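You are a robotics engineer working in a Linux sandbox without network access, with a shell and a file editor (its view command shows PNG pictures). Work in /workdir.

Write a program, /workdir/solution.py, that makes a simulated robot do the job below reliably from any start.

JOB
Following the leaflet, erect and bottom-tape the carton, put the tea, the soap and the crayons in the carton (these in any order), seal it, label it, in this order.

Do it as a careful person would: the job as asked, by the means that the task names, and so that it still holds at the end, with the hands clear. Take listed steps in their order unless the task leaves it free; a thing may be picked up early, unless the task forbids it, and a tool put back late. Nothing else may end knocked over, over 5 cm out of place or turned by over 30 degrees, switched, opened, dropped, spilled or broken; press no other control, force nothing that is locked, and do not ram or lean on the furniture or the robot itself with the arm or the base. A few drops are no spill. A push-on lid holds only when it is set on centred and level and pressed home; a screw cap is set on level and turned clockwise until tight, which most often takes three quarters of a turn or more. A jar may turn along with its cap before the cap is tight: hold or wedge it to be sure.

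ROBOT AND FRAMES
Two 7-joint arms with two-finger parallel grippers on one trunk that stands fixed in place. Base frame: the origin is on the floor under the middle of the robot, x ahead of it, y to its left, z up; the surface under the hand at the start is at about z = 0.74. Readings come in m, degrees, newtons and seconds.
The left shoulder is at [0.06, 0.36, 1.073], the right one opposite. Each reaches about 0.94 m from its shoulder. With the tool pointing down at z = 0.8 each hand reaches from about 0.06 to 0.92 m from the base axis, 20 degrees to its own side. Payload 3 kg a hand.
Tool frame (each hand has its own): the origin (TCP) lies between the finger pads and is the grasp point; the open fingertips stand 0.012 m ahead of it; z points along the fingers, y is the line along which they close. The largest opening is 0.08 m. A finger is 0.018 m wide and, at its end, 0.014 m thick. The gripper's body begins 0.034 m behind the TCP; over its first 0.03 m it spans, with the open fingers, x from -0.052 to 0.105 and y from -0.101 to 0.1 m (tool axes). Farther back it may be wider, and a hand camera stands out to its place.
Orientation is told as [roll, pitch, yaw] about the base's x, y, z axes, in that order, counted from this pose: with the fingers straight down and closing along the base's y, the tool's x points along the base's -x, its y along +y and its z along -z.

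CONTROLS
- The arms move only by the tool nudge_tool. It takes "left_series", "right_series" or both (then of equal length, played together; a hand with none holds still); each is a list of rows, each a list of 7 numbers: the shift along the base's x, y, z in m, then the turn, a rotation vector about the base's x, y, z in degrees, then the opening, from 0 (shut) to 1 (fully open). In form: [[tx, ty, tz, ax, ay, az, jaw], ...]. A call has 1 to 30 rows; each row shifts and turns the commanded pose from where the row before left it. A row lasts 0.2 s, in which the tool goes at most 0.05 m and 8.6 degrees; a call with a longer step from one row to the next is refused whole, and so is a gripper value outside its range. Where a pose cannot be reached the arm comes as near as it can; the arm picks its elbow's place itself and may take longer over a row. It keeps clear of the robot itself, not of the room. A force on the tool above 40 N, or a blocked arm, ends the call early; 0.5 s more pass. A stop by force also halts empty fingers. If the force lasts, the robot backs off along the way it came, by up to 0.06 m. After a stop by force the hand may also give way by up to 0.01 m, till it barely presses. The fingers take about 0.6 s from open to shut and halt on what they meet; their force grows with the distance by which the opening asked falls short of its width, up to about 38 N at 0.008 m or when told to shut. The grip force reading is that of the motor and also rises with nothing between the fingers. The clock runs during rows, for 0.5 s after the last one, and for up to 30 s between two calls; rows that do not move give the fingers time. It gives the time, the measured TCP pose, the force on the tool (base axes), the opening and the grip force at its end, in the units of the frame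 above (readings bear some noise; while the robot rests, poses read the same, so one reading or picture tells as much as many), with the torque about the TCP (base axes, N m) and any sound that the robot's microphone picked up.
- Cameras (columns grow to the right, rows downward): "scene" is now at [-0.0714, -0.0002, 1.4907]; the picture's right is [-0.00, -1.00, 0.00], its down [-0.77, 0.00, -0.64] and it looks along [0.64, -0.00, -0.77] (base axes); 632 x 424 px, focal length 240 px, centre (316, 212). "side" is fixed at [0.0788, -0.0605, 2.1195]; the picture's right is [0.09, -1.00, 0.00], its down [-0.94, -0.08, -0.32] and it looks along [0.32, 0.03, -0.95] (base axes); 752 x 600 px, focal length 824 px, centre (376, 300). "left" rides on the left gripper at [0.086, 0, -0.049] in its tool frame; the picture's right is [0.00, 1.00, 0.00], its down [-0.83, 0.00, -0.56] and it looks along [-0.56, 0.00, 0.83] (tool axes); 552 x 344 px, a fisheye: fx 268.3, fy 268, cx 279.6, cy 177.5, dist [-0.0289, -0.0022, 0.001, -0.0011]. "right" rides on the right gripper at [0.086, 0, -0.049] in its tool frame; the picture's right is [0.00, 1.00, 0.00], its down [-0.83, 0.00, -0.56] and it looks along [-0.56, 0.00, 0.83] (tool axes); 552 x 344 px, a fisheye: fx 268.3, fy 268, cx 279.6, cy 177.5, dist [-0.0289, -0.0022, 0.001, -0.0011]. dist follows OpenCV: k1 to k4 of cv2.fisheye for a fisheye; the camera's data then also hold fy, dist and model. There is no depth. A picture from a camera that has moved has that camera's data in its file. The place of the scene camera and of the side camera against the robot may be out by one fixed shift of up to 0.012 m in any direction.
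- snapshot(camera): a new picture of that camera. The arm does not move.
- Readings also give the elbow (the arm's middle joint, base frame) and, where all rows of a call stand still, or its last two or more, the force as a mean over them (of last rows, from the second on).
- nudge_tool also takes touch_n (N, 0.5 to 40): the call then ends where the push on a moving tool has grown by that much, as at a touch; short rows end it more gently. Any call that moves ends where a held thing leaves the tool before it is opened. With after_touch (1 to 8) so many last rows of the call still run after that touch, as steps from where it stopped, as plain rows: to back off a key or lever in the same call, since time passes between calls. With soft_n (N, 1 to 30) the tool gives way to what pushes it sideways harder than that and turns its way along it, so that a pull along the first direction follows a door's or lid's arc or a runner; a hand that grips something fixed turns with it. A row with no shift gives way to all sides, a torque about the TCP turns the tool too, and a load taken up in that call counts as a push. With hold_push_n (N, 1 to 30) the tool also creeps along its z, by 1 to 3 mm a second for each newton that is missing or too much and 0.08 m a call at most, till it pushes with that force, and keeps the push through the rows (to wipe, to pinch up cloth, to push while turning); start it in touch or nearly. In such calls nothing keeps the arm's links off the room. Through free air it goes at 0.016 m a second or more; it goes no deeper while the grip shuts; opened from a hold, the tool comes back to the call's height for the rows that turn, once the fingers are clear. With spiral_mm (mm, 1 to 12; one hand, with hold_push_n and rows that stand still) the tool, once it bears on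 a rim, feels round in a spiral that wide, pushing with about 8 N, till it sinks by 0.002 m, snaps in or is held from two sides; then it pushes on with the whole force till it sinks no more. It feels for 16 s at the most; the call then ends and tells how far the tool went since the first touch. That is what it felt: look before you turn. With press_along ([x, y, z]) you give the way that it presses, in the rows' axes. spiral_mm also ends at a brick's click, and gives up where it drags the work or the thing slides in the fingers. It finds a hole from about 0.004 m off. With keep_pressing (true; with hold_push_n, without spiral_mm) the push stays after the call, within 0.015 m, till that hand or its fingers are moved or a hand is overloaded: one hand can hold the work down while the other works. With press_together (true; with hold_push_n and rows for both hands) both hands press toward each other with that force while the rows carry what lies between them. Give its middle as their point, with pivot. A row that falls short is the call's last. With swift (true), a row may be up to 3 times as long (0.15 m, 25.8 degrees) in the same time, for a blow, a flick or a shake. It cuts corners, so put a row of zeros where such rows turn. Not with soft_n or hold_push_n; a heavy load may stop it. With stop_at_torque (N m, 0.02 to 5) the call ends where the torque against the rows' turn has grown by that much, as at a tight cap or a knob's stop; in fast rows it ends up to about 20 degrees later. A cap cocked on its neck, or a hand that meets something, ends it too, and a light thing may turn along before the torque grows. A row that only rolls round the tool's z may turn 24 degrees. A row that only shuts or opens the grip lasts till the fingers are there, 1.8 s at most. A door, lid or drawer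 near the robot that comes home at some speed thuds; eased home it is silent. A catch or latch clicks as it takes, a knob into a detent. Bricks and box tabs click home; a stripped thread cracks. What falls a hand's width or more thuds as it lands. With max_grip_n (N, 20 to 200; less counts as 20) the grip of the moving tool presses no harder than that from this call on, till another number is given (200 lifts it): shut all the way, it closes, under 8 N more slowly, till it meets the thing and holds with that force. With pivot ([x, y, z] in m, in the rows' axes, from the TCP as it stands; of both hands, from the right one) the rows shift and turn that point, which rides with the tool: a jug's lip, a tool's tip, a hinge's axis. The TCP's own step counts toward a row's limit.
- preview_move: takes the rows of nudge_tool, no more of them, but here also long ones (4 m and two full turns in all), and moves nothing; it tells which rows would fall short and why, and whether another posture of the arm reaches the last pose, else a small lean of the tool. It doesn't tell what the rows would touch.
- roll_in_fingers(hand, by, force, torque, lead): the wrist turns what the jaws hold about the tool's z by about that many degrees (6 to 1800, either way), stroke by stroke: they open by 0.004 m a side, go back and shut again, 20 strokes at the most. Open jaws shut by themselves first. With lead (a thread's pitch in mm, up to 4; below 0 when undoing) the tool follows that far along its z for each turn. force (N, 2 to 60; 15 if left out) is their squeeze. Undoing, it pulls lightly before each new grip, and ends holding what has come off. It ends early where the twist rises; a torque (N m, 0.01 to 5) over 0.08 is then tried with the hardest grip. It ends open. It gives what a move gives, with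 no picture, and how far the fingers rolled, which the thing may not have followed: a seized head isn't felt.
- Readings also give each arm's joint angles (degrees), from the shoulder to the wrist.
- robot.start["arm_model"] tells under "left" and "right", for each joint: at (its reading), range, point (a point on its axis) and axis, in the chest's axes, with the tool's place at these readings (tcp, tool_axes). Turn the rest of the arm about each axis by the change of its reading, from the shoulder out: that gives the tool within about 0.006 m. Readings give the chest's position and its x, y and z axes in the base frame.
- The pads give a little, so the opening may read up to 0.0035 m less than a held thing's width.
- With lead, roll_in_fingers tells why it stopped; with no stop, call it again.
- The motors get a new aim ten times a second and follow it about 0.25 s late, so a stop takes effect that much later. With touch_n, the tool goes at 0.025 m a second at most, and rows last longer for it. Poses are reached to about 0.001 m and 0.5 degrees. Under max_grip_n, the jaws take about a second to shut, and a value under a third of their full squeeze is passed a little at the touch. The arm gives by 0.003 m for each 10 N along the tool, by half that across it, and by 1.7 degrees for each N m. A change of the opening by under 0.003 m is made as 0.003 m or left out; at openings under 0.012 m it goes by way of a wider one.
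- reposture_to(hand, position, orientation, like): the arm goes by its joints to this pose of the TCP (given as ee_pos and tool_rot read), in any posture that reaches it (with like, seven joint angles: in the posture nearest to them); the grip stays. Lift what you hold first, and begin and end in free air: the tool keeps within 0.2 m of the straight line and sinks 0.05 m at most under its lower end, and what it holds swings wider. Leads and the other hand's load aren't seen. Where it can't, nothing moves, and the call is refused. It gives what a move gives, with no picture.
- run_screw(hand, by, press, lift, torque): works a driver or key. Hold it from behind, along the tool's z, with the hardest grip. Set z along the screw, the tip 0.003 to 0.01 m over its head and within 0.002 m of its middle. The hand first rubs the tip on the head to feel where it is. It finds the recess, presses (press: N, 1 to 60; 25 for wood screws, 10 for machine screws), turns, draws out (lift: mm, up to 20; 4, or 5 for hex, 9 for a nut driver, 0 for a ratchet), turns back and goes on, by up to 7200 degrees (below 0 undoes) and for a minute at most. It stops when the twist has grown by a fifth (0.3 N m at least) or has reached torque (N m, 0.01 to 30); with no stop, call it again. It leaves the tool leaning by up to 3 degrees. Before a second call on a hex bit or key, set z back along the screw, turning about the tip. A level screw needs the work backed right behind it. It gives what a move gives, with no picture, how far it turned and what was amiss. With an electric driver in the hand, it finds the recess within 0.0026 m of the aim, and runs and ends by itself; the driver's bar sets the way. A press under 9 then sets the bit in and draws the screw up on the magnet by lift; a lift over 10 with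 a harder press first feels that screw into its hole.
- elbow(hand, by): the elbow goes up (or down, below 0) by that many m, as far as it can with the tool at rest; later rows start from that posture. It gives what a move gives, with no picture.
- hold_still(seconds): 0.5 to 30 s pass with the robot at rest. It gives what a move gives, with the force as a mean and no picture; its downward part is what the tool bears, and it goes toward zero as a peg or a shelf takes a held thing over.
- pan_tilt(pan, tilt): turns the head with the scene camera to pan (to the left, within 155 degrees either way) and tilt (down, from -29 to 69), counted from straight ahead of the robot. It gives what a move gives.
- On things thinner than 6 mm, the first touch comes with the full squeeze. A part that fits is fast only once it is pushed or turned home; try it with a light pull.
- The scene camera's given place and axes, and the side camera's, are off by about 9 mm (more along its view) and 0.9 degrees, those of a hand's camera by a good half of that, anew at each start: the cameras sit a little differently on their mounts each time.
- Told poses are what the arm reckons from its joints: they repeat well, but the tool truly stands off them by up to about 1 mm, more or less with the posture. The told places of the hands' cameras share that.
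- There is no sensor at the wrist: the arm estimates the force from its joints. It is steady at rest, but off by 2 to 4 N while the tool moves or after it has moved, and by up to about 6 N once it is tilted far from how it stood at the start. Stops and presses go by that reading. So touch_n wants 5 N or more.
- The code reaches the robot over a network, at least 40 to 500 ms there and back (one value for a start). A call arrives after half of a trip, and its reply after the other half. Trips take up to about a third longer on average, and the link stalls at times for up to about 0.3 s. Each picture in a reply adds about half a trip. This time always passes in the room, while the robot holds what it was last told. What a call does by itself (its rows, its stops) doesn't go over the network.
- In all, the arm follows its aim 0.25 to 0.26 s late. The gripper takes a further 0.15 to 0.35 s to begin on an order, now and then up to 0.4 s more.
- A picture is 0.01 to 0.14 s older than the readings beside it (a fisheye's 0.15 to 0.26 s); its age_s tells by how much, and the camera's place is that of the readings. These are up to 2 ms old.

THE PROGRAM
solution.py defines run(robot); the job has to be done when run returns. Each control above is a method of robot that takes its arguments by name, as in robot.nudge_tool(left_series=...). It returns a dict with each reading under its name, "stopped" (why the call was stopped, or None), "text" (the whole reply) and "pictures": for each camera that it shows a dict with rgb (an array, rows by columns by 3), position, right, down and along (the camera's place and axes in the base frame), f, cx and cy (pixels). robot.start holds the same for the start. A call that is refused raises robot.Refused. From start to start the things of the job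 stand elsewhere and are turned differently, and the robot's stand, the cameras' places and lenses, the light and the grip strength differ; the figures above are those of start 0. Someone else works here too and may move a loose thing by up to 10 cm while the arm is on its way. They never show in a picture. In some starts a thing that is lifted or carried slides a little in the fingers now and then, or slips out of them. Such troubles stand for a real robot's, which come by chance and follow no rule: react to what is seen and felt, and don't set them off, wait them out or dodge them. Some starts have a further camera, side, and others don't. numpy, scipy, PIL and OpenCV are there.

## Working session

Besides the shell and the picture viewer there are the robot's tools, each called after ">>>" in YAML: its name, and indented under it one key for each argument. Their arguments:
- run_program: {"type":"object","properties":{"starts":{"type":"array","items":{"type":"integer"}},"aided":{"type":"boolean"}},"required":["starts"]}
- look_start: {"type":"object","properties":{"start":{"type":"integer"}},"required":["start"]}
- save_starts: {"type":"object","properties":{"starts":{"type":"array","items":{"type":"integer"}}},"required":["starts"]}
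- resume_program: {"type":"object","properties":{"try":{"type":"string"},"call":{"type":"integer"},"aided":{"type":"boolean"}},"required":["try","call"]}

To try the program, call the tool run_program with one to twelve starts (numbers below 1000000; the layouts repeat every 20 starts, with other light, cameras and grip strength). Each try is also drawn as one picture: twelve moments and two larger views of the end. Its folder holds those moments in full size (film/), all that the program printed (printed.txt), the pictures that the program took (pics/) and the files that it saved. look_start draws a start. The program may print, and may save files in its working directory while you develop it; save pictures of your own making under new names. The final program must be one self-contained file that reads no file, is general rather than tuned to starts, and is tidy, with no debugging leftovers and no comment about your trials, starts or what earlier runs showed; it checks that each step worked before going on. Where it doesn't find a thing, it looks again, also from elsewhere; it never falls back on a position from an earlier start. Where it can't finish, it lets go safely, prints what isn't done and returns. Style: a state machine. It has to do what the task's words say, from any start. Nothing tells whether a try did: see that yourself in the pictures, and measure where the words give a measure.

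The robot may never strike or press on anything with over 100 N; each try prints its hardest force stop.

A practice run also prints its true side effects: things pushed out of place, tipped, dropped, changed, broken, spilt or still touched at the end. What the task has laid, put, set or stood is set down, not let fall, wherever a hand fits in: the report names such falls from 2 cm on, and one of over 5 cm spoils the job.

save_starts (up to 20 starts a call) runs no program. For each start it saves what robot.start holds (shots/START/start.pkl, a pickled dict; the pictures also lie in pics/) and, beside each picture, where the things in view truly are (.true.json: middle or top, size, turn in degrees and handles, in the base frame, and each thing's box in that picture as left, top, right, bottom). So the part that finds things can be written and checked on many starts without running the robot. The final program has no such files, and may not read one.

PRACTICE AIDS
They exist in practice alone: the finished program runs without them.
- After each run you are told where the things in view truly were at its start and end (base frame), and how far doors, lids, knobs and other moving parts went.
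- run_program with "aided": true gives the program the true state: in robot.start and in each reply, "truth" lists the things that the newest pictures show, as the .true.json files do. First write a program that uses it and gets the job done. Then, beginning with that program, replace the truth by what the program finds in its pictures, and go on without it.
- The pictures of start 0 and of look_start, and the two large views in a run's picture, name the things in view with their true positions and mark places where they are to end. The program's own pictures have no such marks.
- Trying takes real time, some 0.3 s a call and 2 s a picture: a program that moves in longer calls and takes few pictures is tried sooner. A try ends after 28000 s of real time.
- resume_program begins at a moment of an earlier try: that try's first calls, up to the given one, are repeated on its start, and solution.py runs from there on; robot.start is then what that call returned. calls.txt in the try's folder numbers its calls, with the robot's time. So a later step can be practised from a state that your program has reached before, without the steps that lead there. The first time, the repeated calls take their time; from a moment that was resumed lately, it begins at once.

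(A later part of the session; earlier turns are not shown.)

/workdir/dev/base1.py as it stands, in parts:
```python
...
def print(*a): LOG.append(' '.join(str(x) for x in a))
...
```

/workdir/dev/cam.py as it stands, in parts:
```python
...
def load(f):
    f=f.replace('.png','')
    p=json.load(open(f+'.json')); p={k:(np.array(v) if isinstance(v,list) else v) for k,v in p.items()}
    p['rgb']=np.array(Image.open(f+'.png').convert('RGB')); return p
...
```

```bash
cd /workdir && cat src/b_eyes.py src/c_plan.py
```

```text
# ---------------------------------------------------------------------------- seeing

# flaps: how far the near, far, left and right flap of the end that is up are folded in.
Carton = namedtuple('Carton', 'box skew flaps end')


class Eyes:
    """Finds things with the hand cameras."""

    def __init__(self, robot, arms):
        self.robot, self.arms = robot, arms

    def picture(self, hand):
        return self.robot.snapshot(camera=hand)['pictures'][hand]

    def pictures_from(self, **poses):
        away = {h: pose for h, pose in poses.items() if np.linalg.norm(self.arms.aim[h].p - pose.p) > 0.03}
        if away:
            self.arms.travel(**away)
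        return [self.picture(h) for h in poses]

    def calibrate(self):
        views = []
        for x, out, z, aim, roll in ((0.42, 0.1, 1.12, 0.62, 45), (0.3, -0.03, 1.08, 0.7, 0), (0.45, 0.05, 1.15, 0.62, -50),
                                     (0.58, 0.0, 1.22, 0.6, 0)):
            poses = {}
            for h, side in SIDE.items():
                y = Arms.PARK[h].p[1]
                poses[h] = looking(vec(x, y + side * out, z), vec(aim, y - side * 0.1, TABLE), level(-side * roll))
            views.append(self.pictures_from(**poses))
        self.fit_mounts(views)

    def survey(self):
        return self.find_all(self.pictures_from(**Arms.PARK))

    def flat(self, guess):
        eyes = {h: guess(up=0.33) + side * 0.2 * Y - 0.14 * X for h, side in SIDE.items()}
        return self.fit_flat(self.pictures_from(**{h: looking(eye, guess() + 0.03 * X) for h, eye in eyes.items()}), guess)

    def carton(self, guess, hands):
        spot = Spot(guess.box.x, guess.box.y, 0)
        poses = {h: looking(spot(-0.15, SIDE[h] * 0.22, RIM[guess.end] + 0.25), spot(0.02, -SIDE[h] * 0.03, RIM[guess.end] - 0.04))
                 for h in hands}
        return self.fit_carton(self.pictures_from(**poses), guess)

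    def good(self, name, guess):
        ahead = level(70 + wrap(guess.heading - 70, 180))
        return self.fit_good(self.pictures_from(right=looking(guess(up=0.28) - 0.1 * ahead, guess(), ahead)), name, guess)

    def gun(self, guess):
        return self.fit_gun(self.pictures_from(left=looking(guess(-0.1, 0, 0.27), guess(0.01), guess.a)), guess)


# ---------------------------------------------------------------------------- hand poses of the steps
# flat: the folded carton's middle, heading from its short panel to its long one; the bottom flaps are
# on its right. box: the standing carton's middle, heading along the seam; the front wall is on its left.

def pinning(flat, height):
    """The left fingertips on the short panel of the flat carton."""
    return touching(flat(-0.105, 0, height), leaning(flat.a, 33, True), 0.7, (-0.008, 0, 0.012))


def lifting_flap(flat, angle, radius):
    """One right pad against the edge of the long bottom flap, which has risen by angle."""
    tilt = np.interp(angle, (25, 65), (15, 25))
    edge = flat(0.049, -0.051 - radius * cos(angle), 0.009 + radius * sin(angle))
    return touching(edge, tool_axes(flat.n * sin(tilt) - UP * cos(tilt), flat.a), 0.75, (0, 0.03, 0.005))


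def opening(stand, skew):
    """The right hand holds the standing tube by its back flap; a left finger swings the short wall out to skew."""
    box = stand.moved(by=90 - skew / 2)
    wall, flap = level(box.heading + skew), UP * cos(28) - box.n * sin(28)
    corner = box(0.1) - 0.07 * wall
    pushed = corner + 0.115 * wall + 0.004 * level(box.heading + skew - 90) + 0.155 * UP
    held = corner - 0.08 * box.a - 0.002 * box.n + (RIM['bottom'] + 0.003) * UP + 0.047 * flap
    return (touching(pushed, leaning(-stand.n, 78, True), 1.0, (0, -0.04, 0.011)),
            Pose(held, tool_axes(-flap, -box.a), 0.0))


def squeezing(box, start_skew, skew, gap=0.0):
    """Shut fingertips on the tube's two sharp corners, as far apart as these are at skew."""
    line = unit(LENGTH * box.a + WIDTH * level(box.heading + start_skew))
    half = np.linalg.norm(0.2 * X + 0.14 * level(skew)) / 2 + 0.001 + gap
    facing = level(heading_of(line) + np.interp(skew, (110, 160), (0, 20)))
    return tuple(touching(box(up=0.15) + s * half * line, leaning(-s * facing, 80, True), 0.0) for s in (1, -1))


def holding_front_flap(box, skew):
    return Pose(box(up=RIM['bottom'] + 0.056) + WIDTH / 2 * level(box.heading + skew), leaning(box.a, 0))


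def spreading(box, rim, side, angle):
    """Shut fingertips inside a long flap that leans outward by angle."""
    radius = np.interp(angle, (80, 100), (0.056, 0.044))
    point = box(0, side * (0.069 + radius * sin(angle)), rim + radius * cos(angle))
    R = leaning(-side * box.n, np.interp(angle, (30, 80), (20, 0)))
    return touching(point, R, 0.0, (0.008 * np.clip((90 - angle) / 10, -1, 1), 0, 0.012))


def folding_end(box, rim, end, angle, radius, inward=-0.003):
    """Shut right fingertips on top of the edge of a short flap (end: 1 far, -1 near), folded in by angle."""
    ahead = end * (0.098 - radius * sin(angle) + 0.002 * cos(angle) - inward)
    return touching(box(ahead, 0.005, rim - 0.004 + radius * cos(angle) + CARD * sin(angle)), leaning(box.n, 0), 0.0)


def holding_ends(box, rim, depth):
    """The open right fingers on both short flaps."""
    return touching(box(0, -0.045, rim - depth), leaning(box.n, 0), 1.0)


def folding_side(box, rim, side, angle):
    """Shut fingertips outside a long flap that is folded in by angle."""
    radius, tilt = np.interp(angle, (-30, 50), (0.066, 0.05)), np.interp(angle, (-70, -40, 0, 60), (70, 82, 70, 62))
    point = box(0, side * (0.07 - radius * sin(angle) + CARD * cos(angle)), rim + radius * cos(angle) + CARD * sin(angle))
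    part = (-0.008 * np.clip((angle + tilt - 90) / 20, -1, 1), 0, 0.012)
    return touching(point, leaning(-side * box.n, tilt, True), 0.0, part)


def beside_flap(box, rim, side, angle):
    return folding_side(box, rim, side, angle).shifted(side * 0.025 * box.n)


def holding_seam(box, rim, depth):
    """The right fingers on both long flaps at the far end."""
    return touching(box(0.07, 0, rim + CARD - depth), leaning(level(box.heading + 125), 45), 0.4, (0.008, 0, 0.012))


def holding_lid(box, rim, depth):
    """The right fingers on the near right corner of the shut flaps."""
    return touching(box(-0.06, -0.045, rim + CARD - depth), leaning(box.n, 20), 0.3, (0.008, 0, 0.012))


# The roller's way as (ahead, height over the rim, the gun's dip); it is aimed into the card, so that it
# presses, and goes wide round the corners. Raising the gun at the far wall brings the blade to the tape.
TAPE_START = ((-0.11, 0.1, 95), (-0.128, 0.02, 104), (-0.124, -0.047, 110))
TAPE_NEAR = ((-0.1, -0.047, 110), (-0.1, -0.032, 110), (-0.1, -0.017, 110), (-0.102, -0.005, 110),
             (-0.11, 0.004, 109), (-0.108, 0.014, 107), (-0.1, 0.019, 105), (-0.092, 0.017, 105),
             (-0.088, 0.01, 105), (-0.045, 0.01, 118))
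TAPE_TOP = ((-0.02, 0.01, 102), (0.0, 0.01, 90), (0.05, 0.008, 70), (0.092, 0.005, 55))
TAPE_FAR = ((0.1, 0.012, 50), (0.115, 0.013, 42), (0.125, 0.008, 35), (0.125, -0.012, 35), (0.111, -0.012, 35),
            (0.111, -0.047, 35))
TAPE_CUT = ((0.111, -0.047, 46), (0.113, -0.047, 52), (0.119, -0.047, 64))
TAPE_END = ((0.14, -0.04, 70), (0.14, 0.08, 80))


def taping(box, rim, way):
    """The left hand's poses that take the gun's roller along a way."""
    poses = []
    for ahead, height, dip in way:
        nose = -cos(dip) * box.a - sin(dip) * UP
        gun = np.stack([nose, np.cross(box.n, nose), box.n], 1)
        poses.append(Pose(box(ahead, 0, rim + height) - gun @ ROLLER, tool_axes(-box.n, nose)))
    return poses


def gripping_gun(gun):
    return Pose(gun(*GUN_GRIP), tool_axes(-UP, gun.a))


def clamping(box, side, turned, gap, lift=0.0):
    """Open fingertips gap off a long wall of the carton, which is turned by 0 to 180 from bottom up to upright."""
    slant = np.interp(turned, (0, 180), (35, -25))
    low = 0.105 if turned < 90 else RIM['bottom'] + CARD - 0.105
    height = 0.18 * sin(turned) + low * abs(cos(turned)) ** 1.5 + lift
    point = box(0, side * ((WIDTH + CARD) / 2 + gap + 0.008 * abs(sin(slant))), height)
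    return touching(point, turn(box.n * turned) @ leaning(-side * box.n, 90 - slant), 1.0)


# The hand does not fit into the carton. So a low thing that goes on its floor is taken at one end and
# aslant, and hangs down to the floor when the hand stands upright; the crayons go on the soap.
Packing = namedtuple('Packing', 'off_centre tilt over_top ahead yaw')
PACKING = {'tea': Packing(0.014, 0, 0.002, -0.04, 180),
           'soap': Packing(0.033, 25, 0.001, 0.02, 0),
           'crayons': Packing(0.006, 0, 0.001, 0.035, 0)}


def gripping_good(name, spot, off_centre=0.0, tilt=0.0, over_top=-0.003, roll=0.0):
    _, width, height = GOODS[name]
    R = turn(spot.a * roll) @ leaning(spot.a, tilt)
    return Pose(spot(-off_centre, 0, height + over_top), R, (width + 0.016 + abs(roll) * 0.0003) / 0.08)


# ---------------------------------------------------------------------------- room and reach

class Block:
    """The room that a thing takes; its near face may lean back by slope."""

    def __init__(self, spot, size, slope=0.0):
        self.spot, self.size, self.slope = spot, size, slope

    def gap(self, balls):
        """How far the nearest of some balls (x, y, z, radius) keeps off."""
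        a, n, z = np.moveaxis(self.spot.local(balls[..., :3]), -1, 0)
        length, width, height = self.size
        front = (self.slope * z - a - length / 2) / np.hypot(1, self.slope)
        out = np.stack([np.maximum(front, a - length / 2), abs(n) - width / 2, z - height])
        return (np.linalg.norm(np.maximum(out, 0), axis=0) + np.minimum(out.max(0), 0) - balls[..., 3]).min(-1)


def gun_blocks(gun):
    return [Block(gun.moved(-0.08, -0.016), (0.14, 0.024, 0.042)), Block(gun.moved(0.046, 0.008), (0.105, 0.11, 0.058)),
            Block(gun.moved(0.125, -0.04), (0.06, 0.05, 0.058))]


def hand_balls(pose):
    """The hand as balls (x, y, z, radius)."""
    half = 0.04 * (pose.jaw or 0)
    balls = [(0, y, z, r) for y in np.linspace(-0.08, 0.08, 7) for z, r in ((-0.056, 0.023), (-0.087, 0.026))]
    balls += [(-0.032, 0, -0.063, 0.027), (0.09, 0, -0.068, 0.022), (0, 0, -0.15, 0.046), (0, 0, -0.235, 0.05)]
    balls += [(0, s * (half + y), z, r) for s in (1, -1) for y, z, r in ((0.007, 0.004, 0.008), (0.016, -0.022, 0.011))]
    balls = np.array(balls)
    return np.c_[pose.p + balls[:, :3] @ pose.R.T, balls[:, 3]]


def sheet(spot, length, width, height=0.0):
    """Points (balls without size) all over a level rectangle."""
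    grid = product(*(np.linspace(-side / 2, side / 2, int(side / 0.06) + 2) for side in (length, width)))
    return np.array([(*spot(a, n, height), 0) for a, n in grid])


def spread_over(places, balls):
    """A copy of the balls for each of the places."""
    return np.c_[places, np.zeros(len(places))][:, None] + balls


def strain(hand, p, R):
    """0 where an arm with its elbow up takes a pose with ease, about 1 at the end of its reach or of its last joint."""
    shoulder, flange = vec(0.06, 0.36 * SIDE[hand], 1.073), p - 0.207 * R[:, 2]
    wrist = flange
    for _ in range(4):
        reach = np.linalg.norm(wrist - shoulder, axis=-1, keepdims=True)
        out = (wrist - shoulder) / reach
        along = np.clip((reach ** 2 + 0.327 ** 2 - 0.393 ** 2) / (2 * reach), -0.3, 0.32)
        elbow = shoulder + along * out + np.sqrt(0.327 ** 2 - along ** 2) * unit(UP - out * out[..., 2:])
        back = unit((elbow - wrist) @ R[:, :2])
        wrist = flange + 0.088 * back @ R[:, :2].T
    reach = np.linalg.norm(wrist - shoulder, axis=-1)
    last_joint = wrap(SIDE[hand] * np.degrees(np.arctan2(back[..., 1], back[..., 0])) + 45)
    return np.max([(reach - 0.62) / 0.09, (0.27 - reach) / 0.08, (abs(last_joint) - 135) / 30, 0 * reach], 0)


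class Layout:
    """What stands where on the table, and the choice of places to work in."""

    def __init__(self, table, leaflet, label, gun, goods):
        self.table, self.gun, self.label, self.goods = table, gun, label, goods
        self.leaflet = Block(leaflet, (0.193, 0.42, 0.265), 0.5)
        self.work = self.stand = self.swept = None

    def fixed_blocks(self):
        return [self.leaflet, Block(self.label.moved(0.026), FEEDER)]

    def blocks(self, without=None):
        return (self.fixed_blocks() + gun_blocks(self.gun)
                + [Block(spot, GOODS[name]) for name, spot in self.goods.items() if name != without])

    def gap(self, balls, without=None):
        return np.min([block.gap(balls) for block in self.blocks(without)], 0)

    def inside_table(self, points):
        """How far points lie within the table's outline."""
        sides = unit(np.roll(self.table, -1, 0) - self.table)
        inward = np.c_[-sides[:, 1], sides[:, 0]]
        return (points[..., :2] @ inward.T - (self.table * inward).sum(1)).min(-1)

    def place_costs(self, places, empty_handed, with_gun, card, footprint):
        """How cramped some steps, given about the base's axis, are at each place; and the room that they sweep."""
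        low = np.vstack([card] + [hand_balls(pose) for _, pose in empty_handed])
        swept = np.vstack([low] + [hand_balls(pose) for _, pose in with_gun])
        gaps = [block.gap(spread_over(places, swept)) for block in self.fixed_blocks()]
        gaps += [block.gap(spread_over(places, low)) for block in gun_blocks(self.gun)]
        gaps.append(self.inside_table(spread_over(places, footprint)).min(1) + 0.01)
        worries = [np.maximum(1 - gap / 0.04, 0) for gap in gaps]
        worries += [strain(hand, places + pose.p, pose.R) for hand, pose in empty_handed + with_gun]
        return np.sum(np.array(worries) ** 4, 0), swept

    def choose_places(self, flat):
        """Where to open the carton (stand) and where to do the rest (work), for most room and reach."""
        places = np.array([(x, y, 0) for x in np.arange(0.34, 0.66, 0.01) for y in np.arange(-0.1, 0.35, 0.01)])
        places = places[self.inside_table(places) > 0.09]
        if not len(places):
            raise Trouble('there is no place to work on the table')
        distance = np.linalg.norm((places - flat.origin)[:, :2], axis=1)
        choices = []
        for heading in range(-5, 36, 5):
            box = Spot(0, 0, heading)
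            poses = [(h, clamping(box, s, turned, 0.02)) for h, s in SIDE.items() for turned in (0, 30, 150, 180)]
            poses += [(h, beside_flap(box, RIM['top'], s, -80)) for h, s in SIDE.items()]
            with_gun = [('left', pose) for rim in RIM.values() for pose in taping(box, rim, TAPE_START[1:] + TAPE_FAR[3::2])]
            with_gun.append(('right', holding_seam(box, RIM['top'], 0)))
            cost, swept = self.place_costs(places, poses, with_gun, sheet(box, 0.21, 0.27, 0.075), sheet(box, LENGTH, WIDTH))
            cost += 0.3 * distance + 0.002 * abs(heading)
            choices.append((cost.min(), places[cost.argmin()], heading, swept))
        _, place, heading, swept = min(choices, key=lambda choice: choice[0])
        self.work, self.swept = Spot(*place[:2], heading), swept + (*place, 0)

        stand = Spot(0, 0, 0)
        lying, tube = stand.moved(by=-90), stand.moved(by=72)
        pairs = [(pinning(lying, 0.01), lifting_flap(lying, 0, 0.08)), opening(stand, 0), opening(stand, 90),
                 squeezing(tube, 36, 36, 0.03), squeezing(tube, 36, 130)]
        card = np.vstack([sheet(Spot(0, 0, flat.heading).toward(lying, share), *FLAT) for share in np.linspace(0, 1, 13)])
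        poses = [item for pair in pairs for item in zip(HANDS, pair)]
        cost, swept = self.place_costs(places, poses, [], card, sheet(stand, 0.24, 0.1))
        place = places[np.argmin(cost + 0.2 * distance + 0.4 * np.linalg.norm(places - place, axis=1))]
        self.stand = Spot(*place[:2], 0)
        slide = [sheet(flat.toward(Spot(*place[:2], flat.heading), share), *FLAT) for share in (0, 0.5)]
        self.swept = np.vstack([self.swept, swept + (*place, 0)] + slide)

    def in_the_way(self):
        return [name for name, spot in self.goods.items() if Block(spot, GOODS[name]).gap(self.swept) < 0.025]

    def best_grip(self, name, spot, styles):
        """Of some ways to grip a good, from either end: the first with room for the hand, and that room."""
        choices = []
        for rank, (style, by) in enumerate(product(styles, (0, 180))):
            pose = gripping_good(name, spot.moved(by=by), *style)
            room = self.gap(np.vstack([hand_balls(pose), hand_balls(pose.raised(0.1))]), name)
            yaw = abs(wrap(spot.heading + by - 70))
            cost = -min(room, 0.008) + 1e-4 * (rank // 2) + 2e-5 * yaw + 0.005 * strain('right', pose.p, pose.R) ** 4
            choices.append((cost, pose, spot.moved(by=by), room))
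        return min(choices, key=lambda choice: choice[0])[1:]

    def free_place(self, name):
        """A spot for a good, out of the way of the work and with room to take it up again."""
        places = np.array([(x, y, 0) for x in np.arange(0.25, 0.85, 0.01) for y in np.arange(-0.6, 0.4, 0.01)])
        low = self.swept[self.swept[:, 2] - self.swept[:, 3] < TABLE + GOODS[name][2] + 0.025]
        work_gap = (np.linalg.norm(places[:, None, :2] - low[:, :2], axis=2) - low[:, 3]).min(1) - 0.055
        choices = []
        for heading in range(0, 151, 30):
            spot = Spot(0, 0, heading)
            body = spread_over(places, sheet(spot, *GOODS[name][:2]))
            poses = gripping_good(name, spot), gripping_good(name, spot, *PACKING[name][:3])
            room = np.min([work_gap - 0.02, self.gap(body, name), self.inside_table(body).min(1) - 0.01,
                           self.gap(spread_over(places, np.vstack([*map(hand_balls, poses)])), name) + 0.01], 0)
            cost = (-np.minimum(room, 0.03) + 0.02 * strain('right', places + poses[0].p, poses[0].R) ** 4
                    + 0.01 * np.linalg.norm((places - self.goods[name].origin)[:, :2], axis=1))
            choices.append((cost.min(), Spot(*places[cost.argmin(), :2], heading)))
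        return min(choices, key=lambda choice: choice[0])[1]
```

```bash
cd /workdir && cat src/d_job.py
```

```text
# ---------------------------------------------------------------------------- the job

class Job:
    """The state machine. Each state is a method that returns the name of the next one."""

    def __init__(self, robot):
        self.arms = Arms(robot)
        self.eyes = Eyes(robot, self.arms)
        self.layout = self.flat = self.carton = self.gun_home = None
        self.state, self.visits = 'survey', Counter()

    def run(self):
        while self.state:
            self.state = getattr(self, self.state)()

    def look_at_carton(self, hands=HANDS, **expected):
        self.carton = self.eyes.carton(self.carton._replace(**expected), hands)
        return self.carton.box

    # ---- getting ready

    def survey(self):
        self.eyes.calibrate()
        self.layout, self.flat = self.eyes.survey()
        self.layout.choose_places(self.flat)
        return 'make_room'

    def make_room(self):
        for name in self.layout.in_the_way():
            self.put_aside(name)
        return 'lay_out'

    def put_aside(self, name):
        arms, layout = self.arms, self.layout
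        layout.goods[name] = self.eyes.good(name, layout.goods[name])
        styles = [(off, tilt, -0.004, roll) for roll in (0, 10, -10, 20, -20) for off, tilt in ((0, 0), (0.015, 25))]
        pose, spot, _ = layout.best_grip(name, layout.goods[name], styles)
        goal = layout.free_place(name)
        self.take_good(name, pose)
        upright = turn(spot.a * np.degrees(np.arcsin(-pose.R[2, 1])))
        held = Pose(goal.world(spot.local(pose.p)), goal.axes @ spot.axes.T @ upright @ pose.R)
        arms.move('right', Pose(pose.p, pose.R).raised(0.1), held.raised(0.1), held.raised(0.015))
        arms.move('right', held.raised(0.001), step=0.01)
        arms.grip('right', pose.jaw)
        arms.move('right', held.raised(0.1))
        layout.goods[name] = goal

    def take_good(self, name, pose):
        self.arms.move('right', pose.raised(0.12), pose.raised(0.03))
        self.arms.move('right', pose, step=0.015)
        if abs(self.arms.grip('right', 0.0) - GOODS[name][1]) > 0.006:
            raise Trouble(f'the {name} is not between the fingers')

    # ---- erecting the carton

    def lay_out(self):
        """Slides the flat carton under the left fingertips to where it is opened, its bottom flaps toward the robot."""
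        goal = self.layout.stand.moved(by=-90)
        self.flat = flat = self.eyes.flat(self.flat)
        if flat.near(goal, 0.025, 8):
            return 'stand_up'
        there = Spot(goal.x, goal.y, flat.heading)
        offset = -wrap(goal.heading - flat.heading) / 2 - 20 - flat.heading
        way = [flat] + [there.toward(goal, share) for share in np.linspace(0, 1, 7)]
        way = [touching(spot(up=0.005), leaning(level(spot.heading + offset), 0), 1.0) for spot in way]
        self.arms.park('right')
        self.arms.travel(left=way[0].raised(0.025))
        self.arms.move('left', way[0], step=0.005)
        self.arms.move('left', *way, step=0.02)
        self.arms.move('left', way[-1].raised(0.05))
        self.flat = goal
        return 'lay_out'

    def stand_up(self):
        """Lifts a bottom flap, stands the carton up by it and swings it open once, after which it stands by itself."""
        arms, flat, stand = self.arms, self.flat, self.layout.stand
        arms.travel(left=pinning(flat, 0.025), right=lifting_flap(flat, 3, 0.082).raised(0.02))
        arms.go([pinning(flat, 0.002)], [lifting_flap(flat, 3, 0.082)], step=0.005)
        arms.move('right', *[lifting_flap(flat, a, 0.066) for a in (3, 12, 25, 40, 55)],
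                  lifting_flap(flat, 65, 0.064), lifting_flap(flat, 65, 0.042), step=0.006)
        grip = arms.aim['right']._replace(p=flat(0.049, -0.049 - 0.047 * cos(65), 0.01 + 0.047 * sin(65)), jaw=0.0)
        arms.move('right', grip, step=0.008)
        if not 0.0015 < arms.grip('right', 0.0) < 0.006:
            raise Trouble('the bottom flap is not between the fingers')
        pushing, holding = opening(stand, 3)
        ready = pushing.shifted(0.02 * stand.a)
        arms.move('left', arms.aim['left'].raised(0.05), ready.shifted(0.1 * stand.n))
        arms.move('right', Pose(grip.p + 0.08 * UP + 0.03 * flat.n, lifting_flap(flat, 0, 0).R), holding.raised(0.015), step=0.02)
        arms.move('right', holding.raised(0.015), holding.raised(0.015), holding, step=0.005)
        arms.move('left', ready, step=0.02)
        arms.go(*zip(*[opening(stand, skew) for skew in np.linspace(3, 90, 10)]), step=0.008)
        arms.wait(2)
        arms.go(*zip(*[opening(stand, skew) for skew in np.linspace(90, 35, 6)]), step=0.008)
        arms.grip('right', 0.5)
        arms.go([arms.aim['left'].shifted(0.08 * stand.n)], [arms.aim['right'].raised(0.07)])
        self.carton = Carton(stand.moved(by=72), 36, (0, 0, 0, 0), 'bottom')
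        return 'square'

    def square(self):
        """Pushes the sharp corners together well past square, so that the tube springs back to square."""
        box, skew = self.look_at_carton(), self.carton.skew
        if skew > 84:
            return 'place_tube'
        self.arms.travel(**dict(zip(HANDS, squeezing(box, skew, skew, 0.03))))
        self.arms.go(*zip(*[squeezing(box, skew, angle) for angle in np.linspace(skew, 132, 10)]), step=0.008)
        self.arms.wait(2)
        self.arms.go(*zip(*[squeezing(box, skew, angle) for angle in np.linspace(132, 60, 6)]), step=0.008)
        line = heading_of(LENGTH * box.a + WIDTH * level(box.heading + skew))
        self.carton = self.carton._replace(box=Spot(box.x, box.y, line - 35), skew=89)
        return 'square'

    def place_tube(self):
        """Takes the tube by its front flap to the work place."""
        arms, (box, skew, *_), work = self.arms, self.carton, self.layout.work
        if box.near(work, 0.015, 5):
            return 'spread'
        way = [holding_front_flap(box.toward(work, share), skew) for share in np.linspace(0, 1, 10)]
        arms.park('right')
        arms.travel(left=way[0].opened(0.6))
        if arms.grip('left', 0.0) < 0.0015:
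            raise Trouble('the front flap is not between the fingers')
        arms.move('left', *[pose.raised(0.002) for pose in way], way[-1], step=0.02)
        arms.grip('left', 0.4)
        self.look_at_carton(box=work)
        return 'place_tube'

    # ---- shutting an end

    def spread(self):
        """Bends the long flaps outward, clear of the short ones; at the top so far that the hand can reach in."""
        arms, box, rim = self.arms, self.carton.box, RIM[self.carton.end]
        most, rest = (80, 38) if self.carton.end == 'bottom' else (115, 67)

        def both(angles):
            return [[spreading(box, rim, side, angle) for angle in angles] for side in (1, -1)]

        arms.travel(**{h: way[0] for h, way in zip(HANDS, both([-12]))})
        arms.go(*both(np.linspace(0, most, 14)))
        arms.wait(1 if self.carton.end == 'bottom' else 4)
        arms.go(*both(np.linspace(most, rest - 20, 5)))
        self.look_at_carton(flaps=(0, 0, -rest, -rest))
        if max(self.carton.flaps[2:]) > 15 - rest:
            return 'spread'
        return 'fold_ends' if self.carton.end == 'bottom' else 'pack'

    def fold_ends(self):
        """Folds a short flap in by pressing on its edge, which pins the light carton to the table meanwhile."""
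        box, rim = self.carton.box, RIM[self.carton.end]
        standing = [i for i in (0, 1) if self.carton.flaps[i] < 40]
        if not standing:
            return 'fold_sides'
        flaps, end = list(self.carton.flaps), 2 * standing[0] - 1
        angles = np.linspace(flaps[standing[0]], 90, 10)
        way = [folding_end(box, rim, end, angle, np.interp(angle, (20, 60), (0.068, 0.074))) for angle in angles]
        self.arms.travel(left=Arms.PARK['left'], right=way[0].raised(0.015))
        self.arms.move('right', *way, step=0.004)
        self.arms.move('right', *[folding_end(box, rim, end, angle, 0.059, 0.013) for angle in (100, 110)], step=0.008)
        self.arms.move('right', *[folding_end(box, rim, end, angle, 0.075) for angle in range(90, 39, -10)], step=0.015)
        flaps[standing[0]] = 54
        self.look_at_carton(flaps=tuple(flaps))
        return 'fold_ends'

    def fold_sides(self):
        """Folds the long flaps over the short ones, which are held down for it, and creases them."""
        arms, box, rim = self.arms, self.carton.box, RIM[self.carton.end]
        starts = {h: max(angle - 15, -80) for h, angle in zip(HANDS, self.carton.flaps[2:])}
        arms.travel(left=beside_flap(box, rim, 1, starts['left']), right=holding_ends(box, rim, -0.06))
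        arms.move('right', holding_ends(box, rim, 0.02), step=0.01)
        for hand, side in SIDE.items():
            if hand == 'right':
                arms.travel(right=beside_flap(box, rim, side, starts[hand]))
            way = [folding_side(box, rim, side, angle) for angle in np.linspace(starts[hand], 90, 14)]
            arms.move(hand, *way, way[-1].raised(-0.007), step=0.008)
        arms.wait(8)
        arms.go(*[[folding_side(box, rim, side, angle) for angle in (75, 60, 45, 30, 10)] for side in (1, -1)])
        self.look_at_carton(flaps=(88, 88, 52, 52))
        return 'take_gun'

    def take_gun(self):
        self.layout.gun = gun = self.eyes.gun(self.layout.gun)
        pose = gripping_gun(gun).opened(0.7)
        self.arms.move('left', pose.raised(0.04))
        self.arms.move('left', pose, step=0.015)
        if abs(self.arms.grip('left', 0.0) - 0.022) > 0.004:
            raise Trouble("the gun's handle is not between the fingers")
        self.arms.move('left', self.arms.aim['left'].raised(0.06), step=0.02)
        return 'tape'

    def tape(self):
        """Runs the gun up the near wall, along the seam and down the far wall, while the right hand holds the carton."""
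        arms, box, rim = self.arms, self.look_at_carton(['right']), RIM[self.carton.end]
        arms.travel(right=holding_seam(box, rim, -0.06))
        arms.move('right', holding_seam(box, rim, 0.009), step=0.008)
        start = taping(box, rim, TAPE_START)
        arms.move('left', arms.aim['left'].at_height(0.33), start[0].shifted(0.1 * box.n + 0.05 * X), *start, exact=False)
        arms.move('left', *taping(box, rim, TAPE_NEAR), step=0.005)
        clear = holding_lid(box, rim, -0.05)
        arms.move('right', arms.aim['right'].raised(0.02), arms.aim['right'].raised(0.04).shifted(-0.14 * box.n),
                  clear.shifted(0.06 * box.a - 0.12 * box.n))
        arms.move('left', *taping(box, rim, TAPE_TOP), step=0.008)
        arms.move('right', clear, holding_lid(box, rim, -0.015))
        arms.move('right', holding_lid(box, rim, 0.009), step=0.005)
        arms.move('left', *taping(box, rim, TAPE_FAR), step=0.005)
        arms.move('left', *taping(box, rim, TAPE_CUT), step=0.005)
        arms.move('left', *taping(box, rim, TAPE_END), step=0.02)
        arms.move('right', clear)
        self.carton = self.carton._replace(flaps=(90, 90, 90, 90))
        return 'return_gun'

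    def return_gun(self):
        arms, pose = self.arms, gripping_gun(self.layout.gun)
        arms.move('left', arms.aim['left'].at_height(0.45), pose.at_height(0.4), pose.raised(0.02), exact=False)
        arms.move('left', pose.raised(0.001), step=0.01)
        arms.grip('left', 0.7)
        self.look_at_carton()
        return 'turn_over' if self.carton.end == 'bottom' else 'take_label'

    # ---- turning it upright and packing it

    def turn_over(self):
        """Clamps the carton between the open fingertips of both hands and turns it end over end."""
        arms, box, work = self.arms, self.carton.box, self.layout.work

        def both(*stages):
            return [[clamping(box.toward(work, stage[0] / 180), side, *stage) for stage in stages] for side in (1, -1)]

        arms.travel(**{h: way[0] for h, way in zip(HANDS, both((0, 0.02)))})
        arms.go(*both((0, -0.005)), step=0.005)
        arms.go(*both(*[(turned, -0.005, 0.008) for turned in np.linspace(0, 180, 30)]))
        arms.go(*both((180, -0.005)), step=0.004)
        arms.go(*both((180, 0.025)), step=0.01)
        self.look_at_carton(box=work, skew=180 - self.carton.skew, flaps=(0, 0, 0, 0), end='top')
        return 'spread'

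    def pack(self):
        arms, layout = self.arms, self.layout
        if not layout.goods:
            return 'fold_ends'
        name = next(iter(layout.goods))
        style = PACKING[name]
        layout.goods[name] = self.eyes.good(name, layout.goods[name])
        pose, _, room = layout.best_grip(name, layout.goods[name], [style[:3]])
        if room < 0.003:
            self.put_aside(name)
            return 'pack'
        self.take_good(name, pose)
        arms.park('left')
        box = self.carton.box
        down = Pose(box(style.ahead, 0, 0.068), leaning(level(box.heading + style.yaw), 0))
        arms.move('right', arms.aim['right'].at_height(0.26), down.at_height(0.26), down.raised(0.035))
        arms.move('right', down, step=0.006)
        arms.grip('right', 0.8)
        arms.move('right', down.at_height(0.26))
        del layout.goods[name]
        self.look_at_carton()
        return 'pack'

    def take_label(self):
        return None


def run(robot):
    Job(robot).run()
```

```bash
cd /workdir && cat dev/fake.py && sed -n 1,70p dev/p1.py && cat dev/truth.py && cat L M S
```

```text
"""kinematic dry run of the job with ideal perception"""
import sys; from p1 import layout, start; import kin as K
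exec(''.join(open(f'../src/{n}.py').read() for n in ('a_base','b_eyes','c_plan','d_job')))
class Fake:
    class Refused(Exception): pass
    def __init__(s,i):
        s.start=start(i); s.k={h:K.Kin(s.start,h) for h in HANDS}; s.q={h:s.k[h].q0.copy() for h in HANDS}
        s.c={h:s.k[h].fk(s.q[h])[:2] for h in HANDS}; s.w={h:0.08 for h in HANDS}; s.n=s.rows=s.pics=0; s.out=[]; s.start=s.reply()
    def reply(s):
        r=dict(s.start); r['text']='time'
        for h in HANDS:
            p,R=s.c[h]; r[h+'_ee_pos']=list(p); r[h+'_tool_rot']=list(Rotation.from_matrix(R@DOWN).as_euler('xyz',degrees=True)); r[h+'_joint angles']=list(s.q[h])
            r[h+'_width']=max(s.w[h],{'take_gun':0.022,'make_room':0.05,'pack':0.05}.get(getattr(getattr(s,'job',0),'state',0),0.003))
        return r
    def snapshot(s,camera): s.pics+=1; return s.start
    def hold_still(s,seconds): return s.reply()
    def reposture_to(s,hand,position,orientation,like): s.q[hand]=s.k[hand].ik(np.array(like,float),*s.c[hand],n=80)[0]; return s.reply()
    def nudge_tool(s,**kw):
        s.n+=1; rows={h:kw[h+'_series'] for h in HANDS if h+'_series' in kw}; g=o=1; err={h:0 for h in HANDS}; J=s.job
        for i in range(len(next(iter(rows.values())))):
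            s.rows+=1
            for h in rows:
                r=np.array(rows[h][i]); assert np.linalg.norm(r[:3])<=0.05 and np.linalg.norm(r[3:6])<=8.6 and 0<=r[6]<=1
                s.c[h]=s.c[h][0]+r[:3],turn(r[3:6])@s.c[h][1]; s.w[h]=0.08*r[6]
                q=s.q[h].copy(); q[2]*=0.93
                s.q[h],e=s.k[h].ik(q,*s.c[h]); err[h]=max(err[h],e)
            S=[s.k[h].spheres(s.q[h],s.w[h]) for h in HANDS]; gun=J.state in('tape','return_gun','take_gun')
            if gun and s.w['left']==0: p,R=s.c['left']; S[0]=np.vstack([S[0]]+[[*(p+R@b[:3]),b[3]] for b in np.array([(0.095,0,0,0.02),(0.05,0,0,0.02),(-0.06,0.045,0,0.035),(-0.1,0.045,0,0.035),(-0.081,0,0,0.035),(-0.16,-0.025,0,0.027)])])
            g=min(g,K.gap(*S))
            if J.layout:
                B=J.layout.fixed_blocks()+([] if gun else gun_blocks(J.layout.gun))+([] if J.state in('pack','make_room') else [Block(p,GOODS[n]) for n,p in J.layout.goods.items()])
                G=[b.gap(np.vstack(S)) for b in B]
                if min(G)<o: o,which=min(G),np.argmin(G)
        f=sys._getframe()
        while f.f_code.co_qualname.startswith(('Fake','Arms')): f=f.f_back
        m=''.join([f' gap{g*1000:.0f}' if g<0.012 else '',f' ob{which}:{o*1000:.0f}' if o<0.008 else '']+[f' {h[0]}err{e*1000:.0f}{np.round(s.q[h]).astype(int) if "-q" in sys.argv else ""}' for h,e in err.items() if e>0.003])
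        if m: s.out.append(f'{J.state}/{f.f_code.co_name if f.f_code.co_name!=J.state else ""}+{f.f_lineno-f.f_code.co_firstlineno}{m}')
        return s.reply()
for n in 'flat carton gun good label'.split(): setattr(Eyes,'fit_'+n,lambda s,*a:a[-1])
Eyes.fit_mounts=lambda s,v:None
for i in [int(a) for a in sys.argv[1:] if a[0]!='-']:
    L,flat,_=layout(i); L.__class__=Layout; Eyes.find_all=lambda s,p:(L,flat)
    f=Fake(i); f.job=Job(f); f.job.run(); print(i,L.work,'stand',L.stand.origin[:2].round(2),f.n,f.rows,f.pics,'\n   ','; '.join(f.out))
import sys,time; from truth import *; import cam
exec(open('../src/a_base.py').read()+open('../src/c_plan.py').read())
def table_from_scene(p):
    xs=np.arange(0.15,1.25,0.005); ys=np.arange(-0.8,0.9,0.005)
    P=np.stack(list(np.meshgrid(xs,ys,indexing='ij'))+[np.full((len(xs),len(ys)),0.74)],-1)
    uv=cam.project(p,P).astype(np.float32); im=cv2.remap(cv2.GaussianBlur(p['rgb'],(0,0),0.7),uv[...,0],uv[...,1],1).astype(float)+1
    L=np.log(im); c=np.stack([L[...,0]-L[...,1],L[...,2]-L[...,1],L[...,1]*0.12],-1)
    s=c[60:130,100:290].reshape(-1,3)[::7]; s=s[s[:,1]<-0.04]
    ref=s[np.argmax((np.linalg.norm(s[:,None]-s[None],axis=2)<0.02).sum(1))]
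    m=cv2.morphologyEx((np.linalg.norm(c-ref,axis=2)<0.05).astype(np.uint8),cv2.MORPH_OPEN,np.ones((4,4)))
    n,lab,st,_=cv2.connectedComponentsWithStats(m); keep=[k for k in range(1,n) if st[k,4]>300 and (lab[60:130,100:290]==k).any()]
    pts=P[np.isin(lab,keep)][:,:2].astype(np.float32); h=cv2.boxPoints(cv2.minAreaRect(pts)).astype(float)
    return h if cv2.contourArea(h.astype(np.float32),True)>0 else h[::-1]
LEAF={0:(0.865,0.2,0),2:(0.79,0.12,-12),3:(0.88,0.16,2),4:(0.89,0.19,1),5:(0.91,0.16,2),6:(0.81,0.11,-2),7:(0.82,0.0,0),8:(0.83,0.19,-16),9:(0.84,0.09,0),10:(0.94,0.22,2),12:(0.95,0.05,3),13:(0.92,0.25,-11),14:(0.84,0.02,0),19:(0.8,0.15,9)}
def layout(i):
    T=things(i); p=cam.load(f'../shots/{i}/pics/000_scene'); S=lambda n,d=0:Spot(*T[n]['centre'][:2],T[n]['yaw']+d)
    G={0:(0.57,0.45,14),3:(0.55,0.52,14),8:(0.57,0.6,14),11:(0.62,0.66,12),12:(0.63,0.47,8),14:(0.62,0.51,-17),16:(0.62,0.48,16)}
    gun=S('red tape gun') if 'red tape gun' in T else Spot(*G[i])
    c=T['carton inside']; flat=Spot(*c['top'][:2],c['yaw']).moved(0.071,0.044)
    return Layout(table_from_scene(p),S('leaflet',90) if 'leaflet' in T else Spot(*LEAF[i]),S('return waybill',90),gun,{n:S(n,90) for n in GOODS}),flat,p
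if __name__=='__main__':
  ims=[]
  for i in range(20):
    L,flat,p=layout(i); t=time.time(); L.choose_work_place(flat); t=time.time()-t
    free,armed,card=L.rehearse(flat,L.work.heading); o=L.work.origin*[1,1,0]; o4=np.r_[o,0]
    st=[float(strain(h,o+q.p,q.R)) for h,q in free+armed]; k=np.argsort(st)[::-1][:3]
    parts=[hand_balls(q)+o4 for _,q in free+armed]+[card+o4]
    gg=lambda bs,ps:(lambda g:f'{min(g)*1000:.0f}@{np.argmin(g)}')([min(b.gap(q) for b in bs) if q is not None else 1 for q in ps])
    res=0.004; im=cam.ortho(p,[0,0,0.74],[0,-1,0],[1,0,0],(-0.75,0.55),(0.2,1.05),res,0).copy(); px=lambda q:(int((0.75-q[1])/res),int((1.05-q[0])/res))
    poly=lambda P,c:cv2.polylines(im,[np.array([px(q) for q in P])],True,c,1); rect=lambda s,l,w,c:poly([s(a*l/2,n*w/2) for a,n in((1,1),(1,-1),(-1,-1),(-1,1))],c)
    poly(L.table,(0,255,0)); rect(L.work,0.207,0.147,(0,0,255)); rect(L.leaflet.spot,0.193,0.42,(255,0,0)); mv=L.in_the_way(); gr=[]
    for n in mv: s=L.free_place(n); L.goods[n]=s; rect(s,*GOODS[n][:2],(255,0,255))
    for n in list(GOODS): gr.append(round(1000*L.best_grip(n,L.goods[n],[PACKING[n][:3]])[2])); still=L.in_the_way() if n=='tea' else still; del L.goods[n]
    print(i,L.work,'strain',[f'{j}:{st[j]:.2f}' for j in k],'leaf',gg([L.leaflet],parts),'feed',gg(L.fixed_blocks()[1:],parts),'gun',gg(gun_blocks(L.gun),parts[:len(free)]+[None]*len(armed)+parts[-1:]),'edge',round(1000*L.inside_table(sheet(L.work,LENGTH,WIDTH)).min()),[n[0] for n in mv],still,gr,f'{t:.1f}s')
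    cv2.putText(im,str(i),(3,205),0,0.6,(255,255,0),2); ims.append(im)
  cam.show(ims,5)
import json, glob, pickle, numpy as np
def things(i):
    T = {}
    for f in glob.glob(f'/workdir/shots/{i}/pics/*.true.json'):
        for t in json.load(open(f))['things']: T[t['name']] = t
    return T
def start(i): return pickle.load(open(f'/workdir/shots/{i}/start.pkl', 'rb'))
#!/bin/bash
d=$(ls -d /workdir/runs/* | sort -V | tail -1); echo $d; cat $(find $d -name log.txt)
d=$(ls -d /workdir/runs/* | tail -1); python3 /workdir/dev/mont.py ${1:-3} ${2:-0.8} $(ls $d/pics/*${3}*.png | grep -v /000_)
python3 - "$@" <<'PY'
import sys,glob; sys.path.insert(0,'/workdir/dev')
from cam import *
d=sorted(glob.glob('/workdir/runs/*'))[-1]; ims=[]
for f in sorted(glob.glob(d+'/pics/*_scene.png'))[-int(sys.argv[1]):]:
    im=cv2.resize(load(f)['rgb'][80:240,150:360],None,fx=2,fy=2,interpolation=cv2.INTER_CUBIC); cv2.putText(im,f[-13:-10],(3,15),0,0.5,(255,255,0)); ims.append(im)
show(ims,min(4,len(ims)))
PY
```

```bash
cd /workdir && cat dev/cam.py && cat dev/e29.py && grep -n "def tube" -A28 dev/base1.py && python3 -c "
import json
for t in json.load(open('shots/10/pics/000_scene.true.json')) if isinstance(json.load(open('shots/10/pics/000_scene.true.json')),list) else json.load(open('shots/10/pics/000_scene.true.json')).values(): print(t)
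"
```

```text
import numpy as np, cv2, json
from PIL import Image
def load(f):
    f=f.replace('.png','')
    p=json.load(open(f+'.json')); p={k:(np.array(v) if isinstance(v,list) else v) for k,v in p.items()}
    p['rgb']=np.array(Image.open(f+'.png').convert('RGB')); return p
def project(p,X):
    d=np.asarray(X,float)-p['position']; x,y,z=d@p['right'],d@p['down'],d@p['along']
    if p.get('model')=='fisheye':
        r=np.hypot(x,y)+1e-12; t=np.arctan2(r,z); k=p['dist']; td=t*(1+k[0]*t**2+k[1]*t**4+k[2]*t**6+k[3]*t**8)
        return np.stack([p['cx']+p['f']*td*x/r,p['cy']+p['fy']*td*y/r],-1)
    return np.stack([p['cx']+p['f']*x/z,p['cy']+p.get('fy',p['f'])*y/z],-1)
def ray(p,uv):
    uv=np.asarray(uv,float); x=(uv[...,0]-p['cx'])/p['f']; y=(uv[...,1]-p['cy'])/p.get('fy',p['f'])
    if p.get('model')=='fisheye':
        td=np.hypot(x,y)+1e-12; t=td.copy(); k=p['dist']
        for _ in range(10): t=td/(1+k[0]*t**2+k[1]*t**4+k[2]*t**6+k[3]*t**8)
        v=np.stack([np.sin(t)*x/td,np.sin(t)*y/td,np.cos(t)],-1)
    else: v=np.stack([x,y,np.ones_like(x)],-1); v/=np.linalg.norm(v,axis=-1,keepdims=True)
    return v@np.stack([p['right'],p['down'],p['along']])
def ortho(p,o,ex,ey,xr,yr,res,grid=0.01):
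    xs=np.arange(*xr,res); ys=np.arange(yr[1],yr[0],-res)
    X=np.array(o)+xs[None,:,None]*np.array(ex)+ys[:,None,None]*np.array(ey)
    uv=project(p,X).astype(np.float32); im=cv2.remap(p['rgb'],uv[...,0],uv[...,1],cv2.INTER_CUBIC)
    im=(255*(im/255.)**0.6).astype(np.uint8)
    if grid:
        for gx in np.arange(np.ceil(xr[0]/grid),xr[1]/grid):
            cv2.putText(im,str(int(round(gx*grid*100))),(int((gx*grid-xr[0])/res)-5,10),0,0.35,(255,255,0))
            for gy in np.arange(np.ceil(yr[0]/grid),yr[1]/grid):
                cv2.circle(im,(int((gx*grid-xr[0])/res),int((yr[1]-gy*grid)/res)),1,(0,255,255),-1)
        for gy in np.arange(np.ceil(yr[0]/grid),yr[1]/grid): cv2.putText(im,str(int(round(gy*grid*100))),(0,int((yr[1]-gy*grid)/res)+4),0,0.35,(255,255,0))
    return im
def tri(obs):
    A=np.zeros((3,3)); b=np.zeros(3)
    for p,uv in obs:
        d=ray(p,uv); M=np.eye(3)-np.outer(d,d); A+=M; b+=M@p['position']
    return np.linalg.solve(A,b)
def show(ims,cols=1):
    w=max(i.shape[1] for i in ims); h=max(i.shape[0] for i in ims)
    W=np.zeros((h*((len(ims)+cols-1)//cols),w*cols,3),np.uint8)
    for k,i in enumerate(ims): W[(k//cols)*h:(k//cols)*h+i.shape[0],(k%cols)*w:(k%cols)*w+i.shape[1]]=i if i.ndim==3 else i[...,None]
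    Image.fromarray(W).save('/tmp/a.png')
def crop(p,u,v,r,s):
    im=p['rgb'][max(0,v-r):v+r,max(0,u-r):u+r]; im=(255*(im/255.)**0.5).astype(np.uint8)
    return cv2.resize(im,None,fx=s,fy=s,interpolation=cv2.INTER_CUBIC)
def main(b):
    lab = V(0.665, -0.24, 0.815); a = X; n = Y
    u = unit(a + n); R = tool(u * cosd(30) - UP * sind(30), np.cross(UP, u)); p = lab - 0.046 * a - 0.023 * n
    yup = R[:, 1] * np.sign(R[2, 1])
    def show(t): b.snap('right'); b.rep(t, ['right']); w = b.T['return waybill']; print('    ', w['centre'], w['yaw'], w['tilt'], w['foot_top_z'], w['size'])
    b.go(right=[(V(0.55, -0.3, 1.0), rpy(0, 0, -45), 0.35), (p - 0.05 * u + 0.12 * UP, R)]); print(b.last['right_joint angles'])
    b.move('right', p - 0.04 * u + 0.004 * UP); show('pre')
    b.move('right', p + 0.004 * UP, step=0.01); show('in')
    b.move('right', p + 0.016 * UP, step=0.004); show('lift')
    b.move('right', jaw=0.0); show('shut')
    b.move('right', p + 0.03 * UP, step=0.004); show('up')
    b.move('right', p + 0.045 * UP - 0.02 * a, step=0.004); show('up')
    b.move('right', p + 0.1 * UP - 0.04 * a, step=0.01); show('up')
    b.snap('scene'); b.snap('side')
149:def tube(b, look=True):
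150-    if look: b.T = {}; b.snap('scene'); b.snap('side')
151-    T = b.T; w = {k: np.array(T[f'carton {k} wall']['centre']) for k in ('left', 'right', 'back') if f'carton {k} wall' in T}
152-    k = next(iter(w)); t = T[f'carton {k} wall']; th = t['now'] if k != 'back' else 180 - t['now']; yc = -unit(t['axis'])
153-    if 'left' in w and 'right' in w: xc = unit(w['right'] - w['left'])
154-    else:
155-        n = [n for n in T if n.startswith(('carton front', 'carton back')) and 'flap' in n][0]
156-        xc = unit(T[n]['axis']) * (1 if ('back' in n) == ('bottom' in n) else -1)
157-    zc = np.cross(xc, yc); s = cosd(th) * xc + sind(th) * zc
158-    m = np.mean([w[k] + {'left': 0.1 * xc, 'right': -0.1 * xc, 'back': -0.07 * s}[k] for k in w], 0)
159-    print('   tube', m, 'yaw', round(np.degrees(np.arctan2(xc[1], xc[0])), 1), 'th', th, yc if abs(yc[2]) < 0.9999 else '', ' '.join(f"{''.join(w[0] for w in n.split()[1:3])}={t['now']:.0f}" for n, t in sorted(T.items(), key=lambda q: q[0].split()[::-1]) if 'flap' in n and abs(t['now']) > 3))
160-    return V(m[0], m[1], 0.74), unit(xc * V(1, 1, 0)), th
161-X = V(1, 0, 0); Y = V(0, 1, 0)
0.0
[{'name': 'tea', 'centre': [0.734, -0.096, 0.77], 'size': [0.05, 0.075, 0.06], 'yaw': 19.0, 'tilt': 0, 'foot_top_z': [0.74, 0.8], 'box': [336, 172, 359, 195]}, {'name': 'carton inside', 'top': [0.594, 0.245, 0.813], 'size': [0.188, 0.128], 'yaw': -88.0}, {'name': 'soap', 'centre': [0.515, -0.2, 0.757], 'size': [0.052, 0.085, 0.034], 'yaw': -90.0, 'tilt': 0, 'foot_top_z': [0.74, 0.774], 'box': [371, 216, 390, 241]}, {'name': 'crayons', 'centre': [0.497, -0.355, 0.754], 'size': [0.048, 0.1, 0.028], 'yaw': -38.0, 'tilt': 0, 'foot_top_z': [0.74, 0.768], 'box': [408, 221, 443, 248]}, {'name': 'return waybill', 'centre': [0.665, -0.24, 0.815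], 'size': [0.066, 0.113, 0.0], 'yaw': -90.0, 'tilt': 0, 'foot_top_z': [0.814, 0.816], 'box': [377, 177, 400, 199]}, {'name': 'carton left bottom flap', 'centre': [0.555, 0.274, 0.748], 'handles': [[0.529, 0.251, 0.749]], 'moves': 'turns', 'axis': [0.04, -1.0, 0.03], 'pivot': [0.591, 0.275, 0.748], 'now': 0.0, 'shut_open': [90.0, 0.0], 'box': [229, 211, 268, 228]}, {'name': 'carton front bottom flap', 'centre': [0.552, 0.244, 0.742], 'handles': [[0.524, 0.275, 0.742]], 'moves': 'turns', 'axis': [-0.04, 1.0, 0.0], 'pivot': [0.588, 0.245, 0.742], 'now': 0.0, 'shut_open': [90.0, 0.0], 'box': [229, 214, 283, 230]}, {'name': 'carton left wall', 'centre': [0.637, 0.277, 0.748], 'moves': 'turns', 'axis': [-1.0, -0.04, 0.0], 'pivot': [0.64, 0.207, 0.749], 'now': 2.0, 'shut_open': [90.0, 0.0], 'box': [232, 194, 271, 213]}, {'name': 'carton back bottom flap', 'centre': [0.557, 0.104, 0.751], 'handles': [[0.531, 0.071, 0.751]], 'moves': 'turns', 'axis': [0.04, -1.0, 0.0], 'pivot': [0.593, 0.105, 0.751], 'now': 0.0, 'shut_open': [90.0, 0.0], 'box': [268, 212, 322, 227]}, {'name': 'label feeder', 'centre': [0.691, -0.24, 0.777], 'size': [0.12, 0.118, 0.075], 'yaw': -90.0, 'tilt': 0, 'foot_top_z': [0.74, 0.815], 'box': [367, 173, 405, 206]}, {'name': 'carton right bottom flap', 'centre': [0.562, 0.074, 0.744], 'handles': [[0.534, 0.095, 0.743]], 'moves': 'turns', 'axis': [-0.04, 1.0, -0.03], 'pivot': [0.598, 0.075, 0.744], 'now': -0.0, 'shut_open': [90.0, 0.0]}, {'name': 'red tape gun', 'centre': [0.634, 0.454, 0.769], 'size': [0.307, 0.125, 0.058], 'yaw': 10.0, 'tilt': 0, 'foot_top_z': [0.74, 0.798], 'handles': [[0.545, 0.421, 0.769]], 'box': [187, 177, 226, 233]}, {'name': 'carton back wall', 'centre': [0.644, 0.107, 0.751], 'moves': 'turns', 'axis': [-1.0, -0.04, 0.0], 'pivot': [0.647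, 0.007, 0.749], 'now': 178.0, 'shut_open': [90.0, 0.0], 'box': [269, 193, 323, 213]}, {'name': 'carton left top flap', 'centre': [0.72, 0.28, 0.748], 'handles': [[0.747, 0.281, 0.748]], 'moves': 'turns', 'axis': [-0.04, 1.0, -0.03], 'pivot': [0.684, 0.279, 0.748], 'now': 0.0, 'shut_open': [90.0, 0.0], 'box': [238, 182, 273, 195]}, {'name': 'carton front top flap', 'centre': [0.725, 0.25, 0.742], 'handles': [[0.752, 0.251, 0.742]], 'moves': 'turns', 'axis': [0.04, -1.0, 0.0], 'pivot': [0.689, 0.249, 0.742], 'now': 0.0, 'shut_open': [90.0, 0.0]}, {'name': 'carton right wall', 'centre': [0.645, 0.077, 0.744], 'moves': 'turns', 'axis': [-1.0, -0.04, 0.0], 'pivot': [0.642, 0.147, 0.743], 'now': 2.0, 'shut_open': [90.0, 0.0]}]
```

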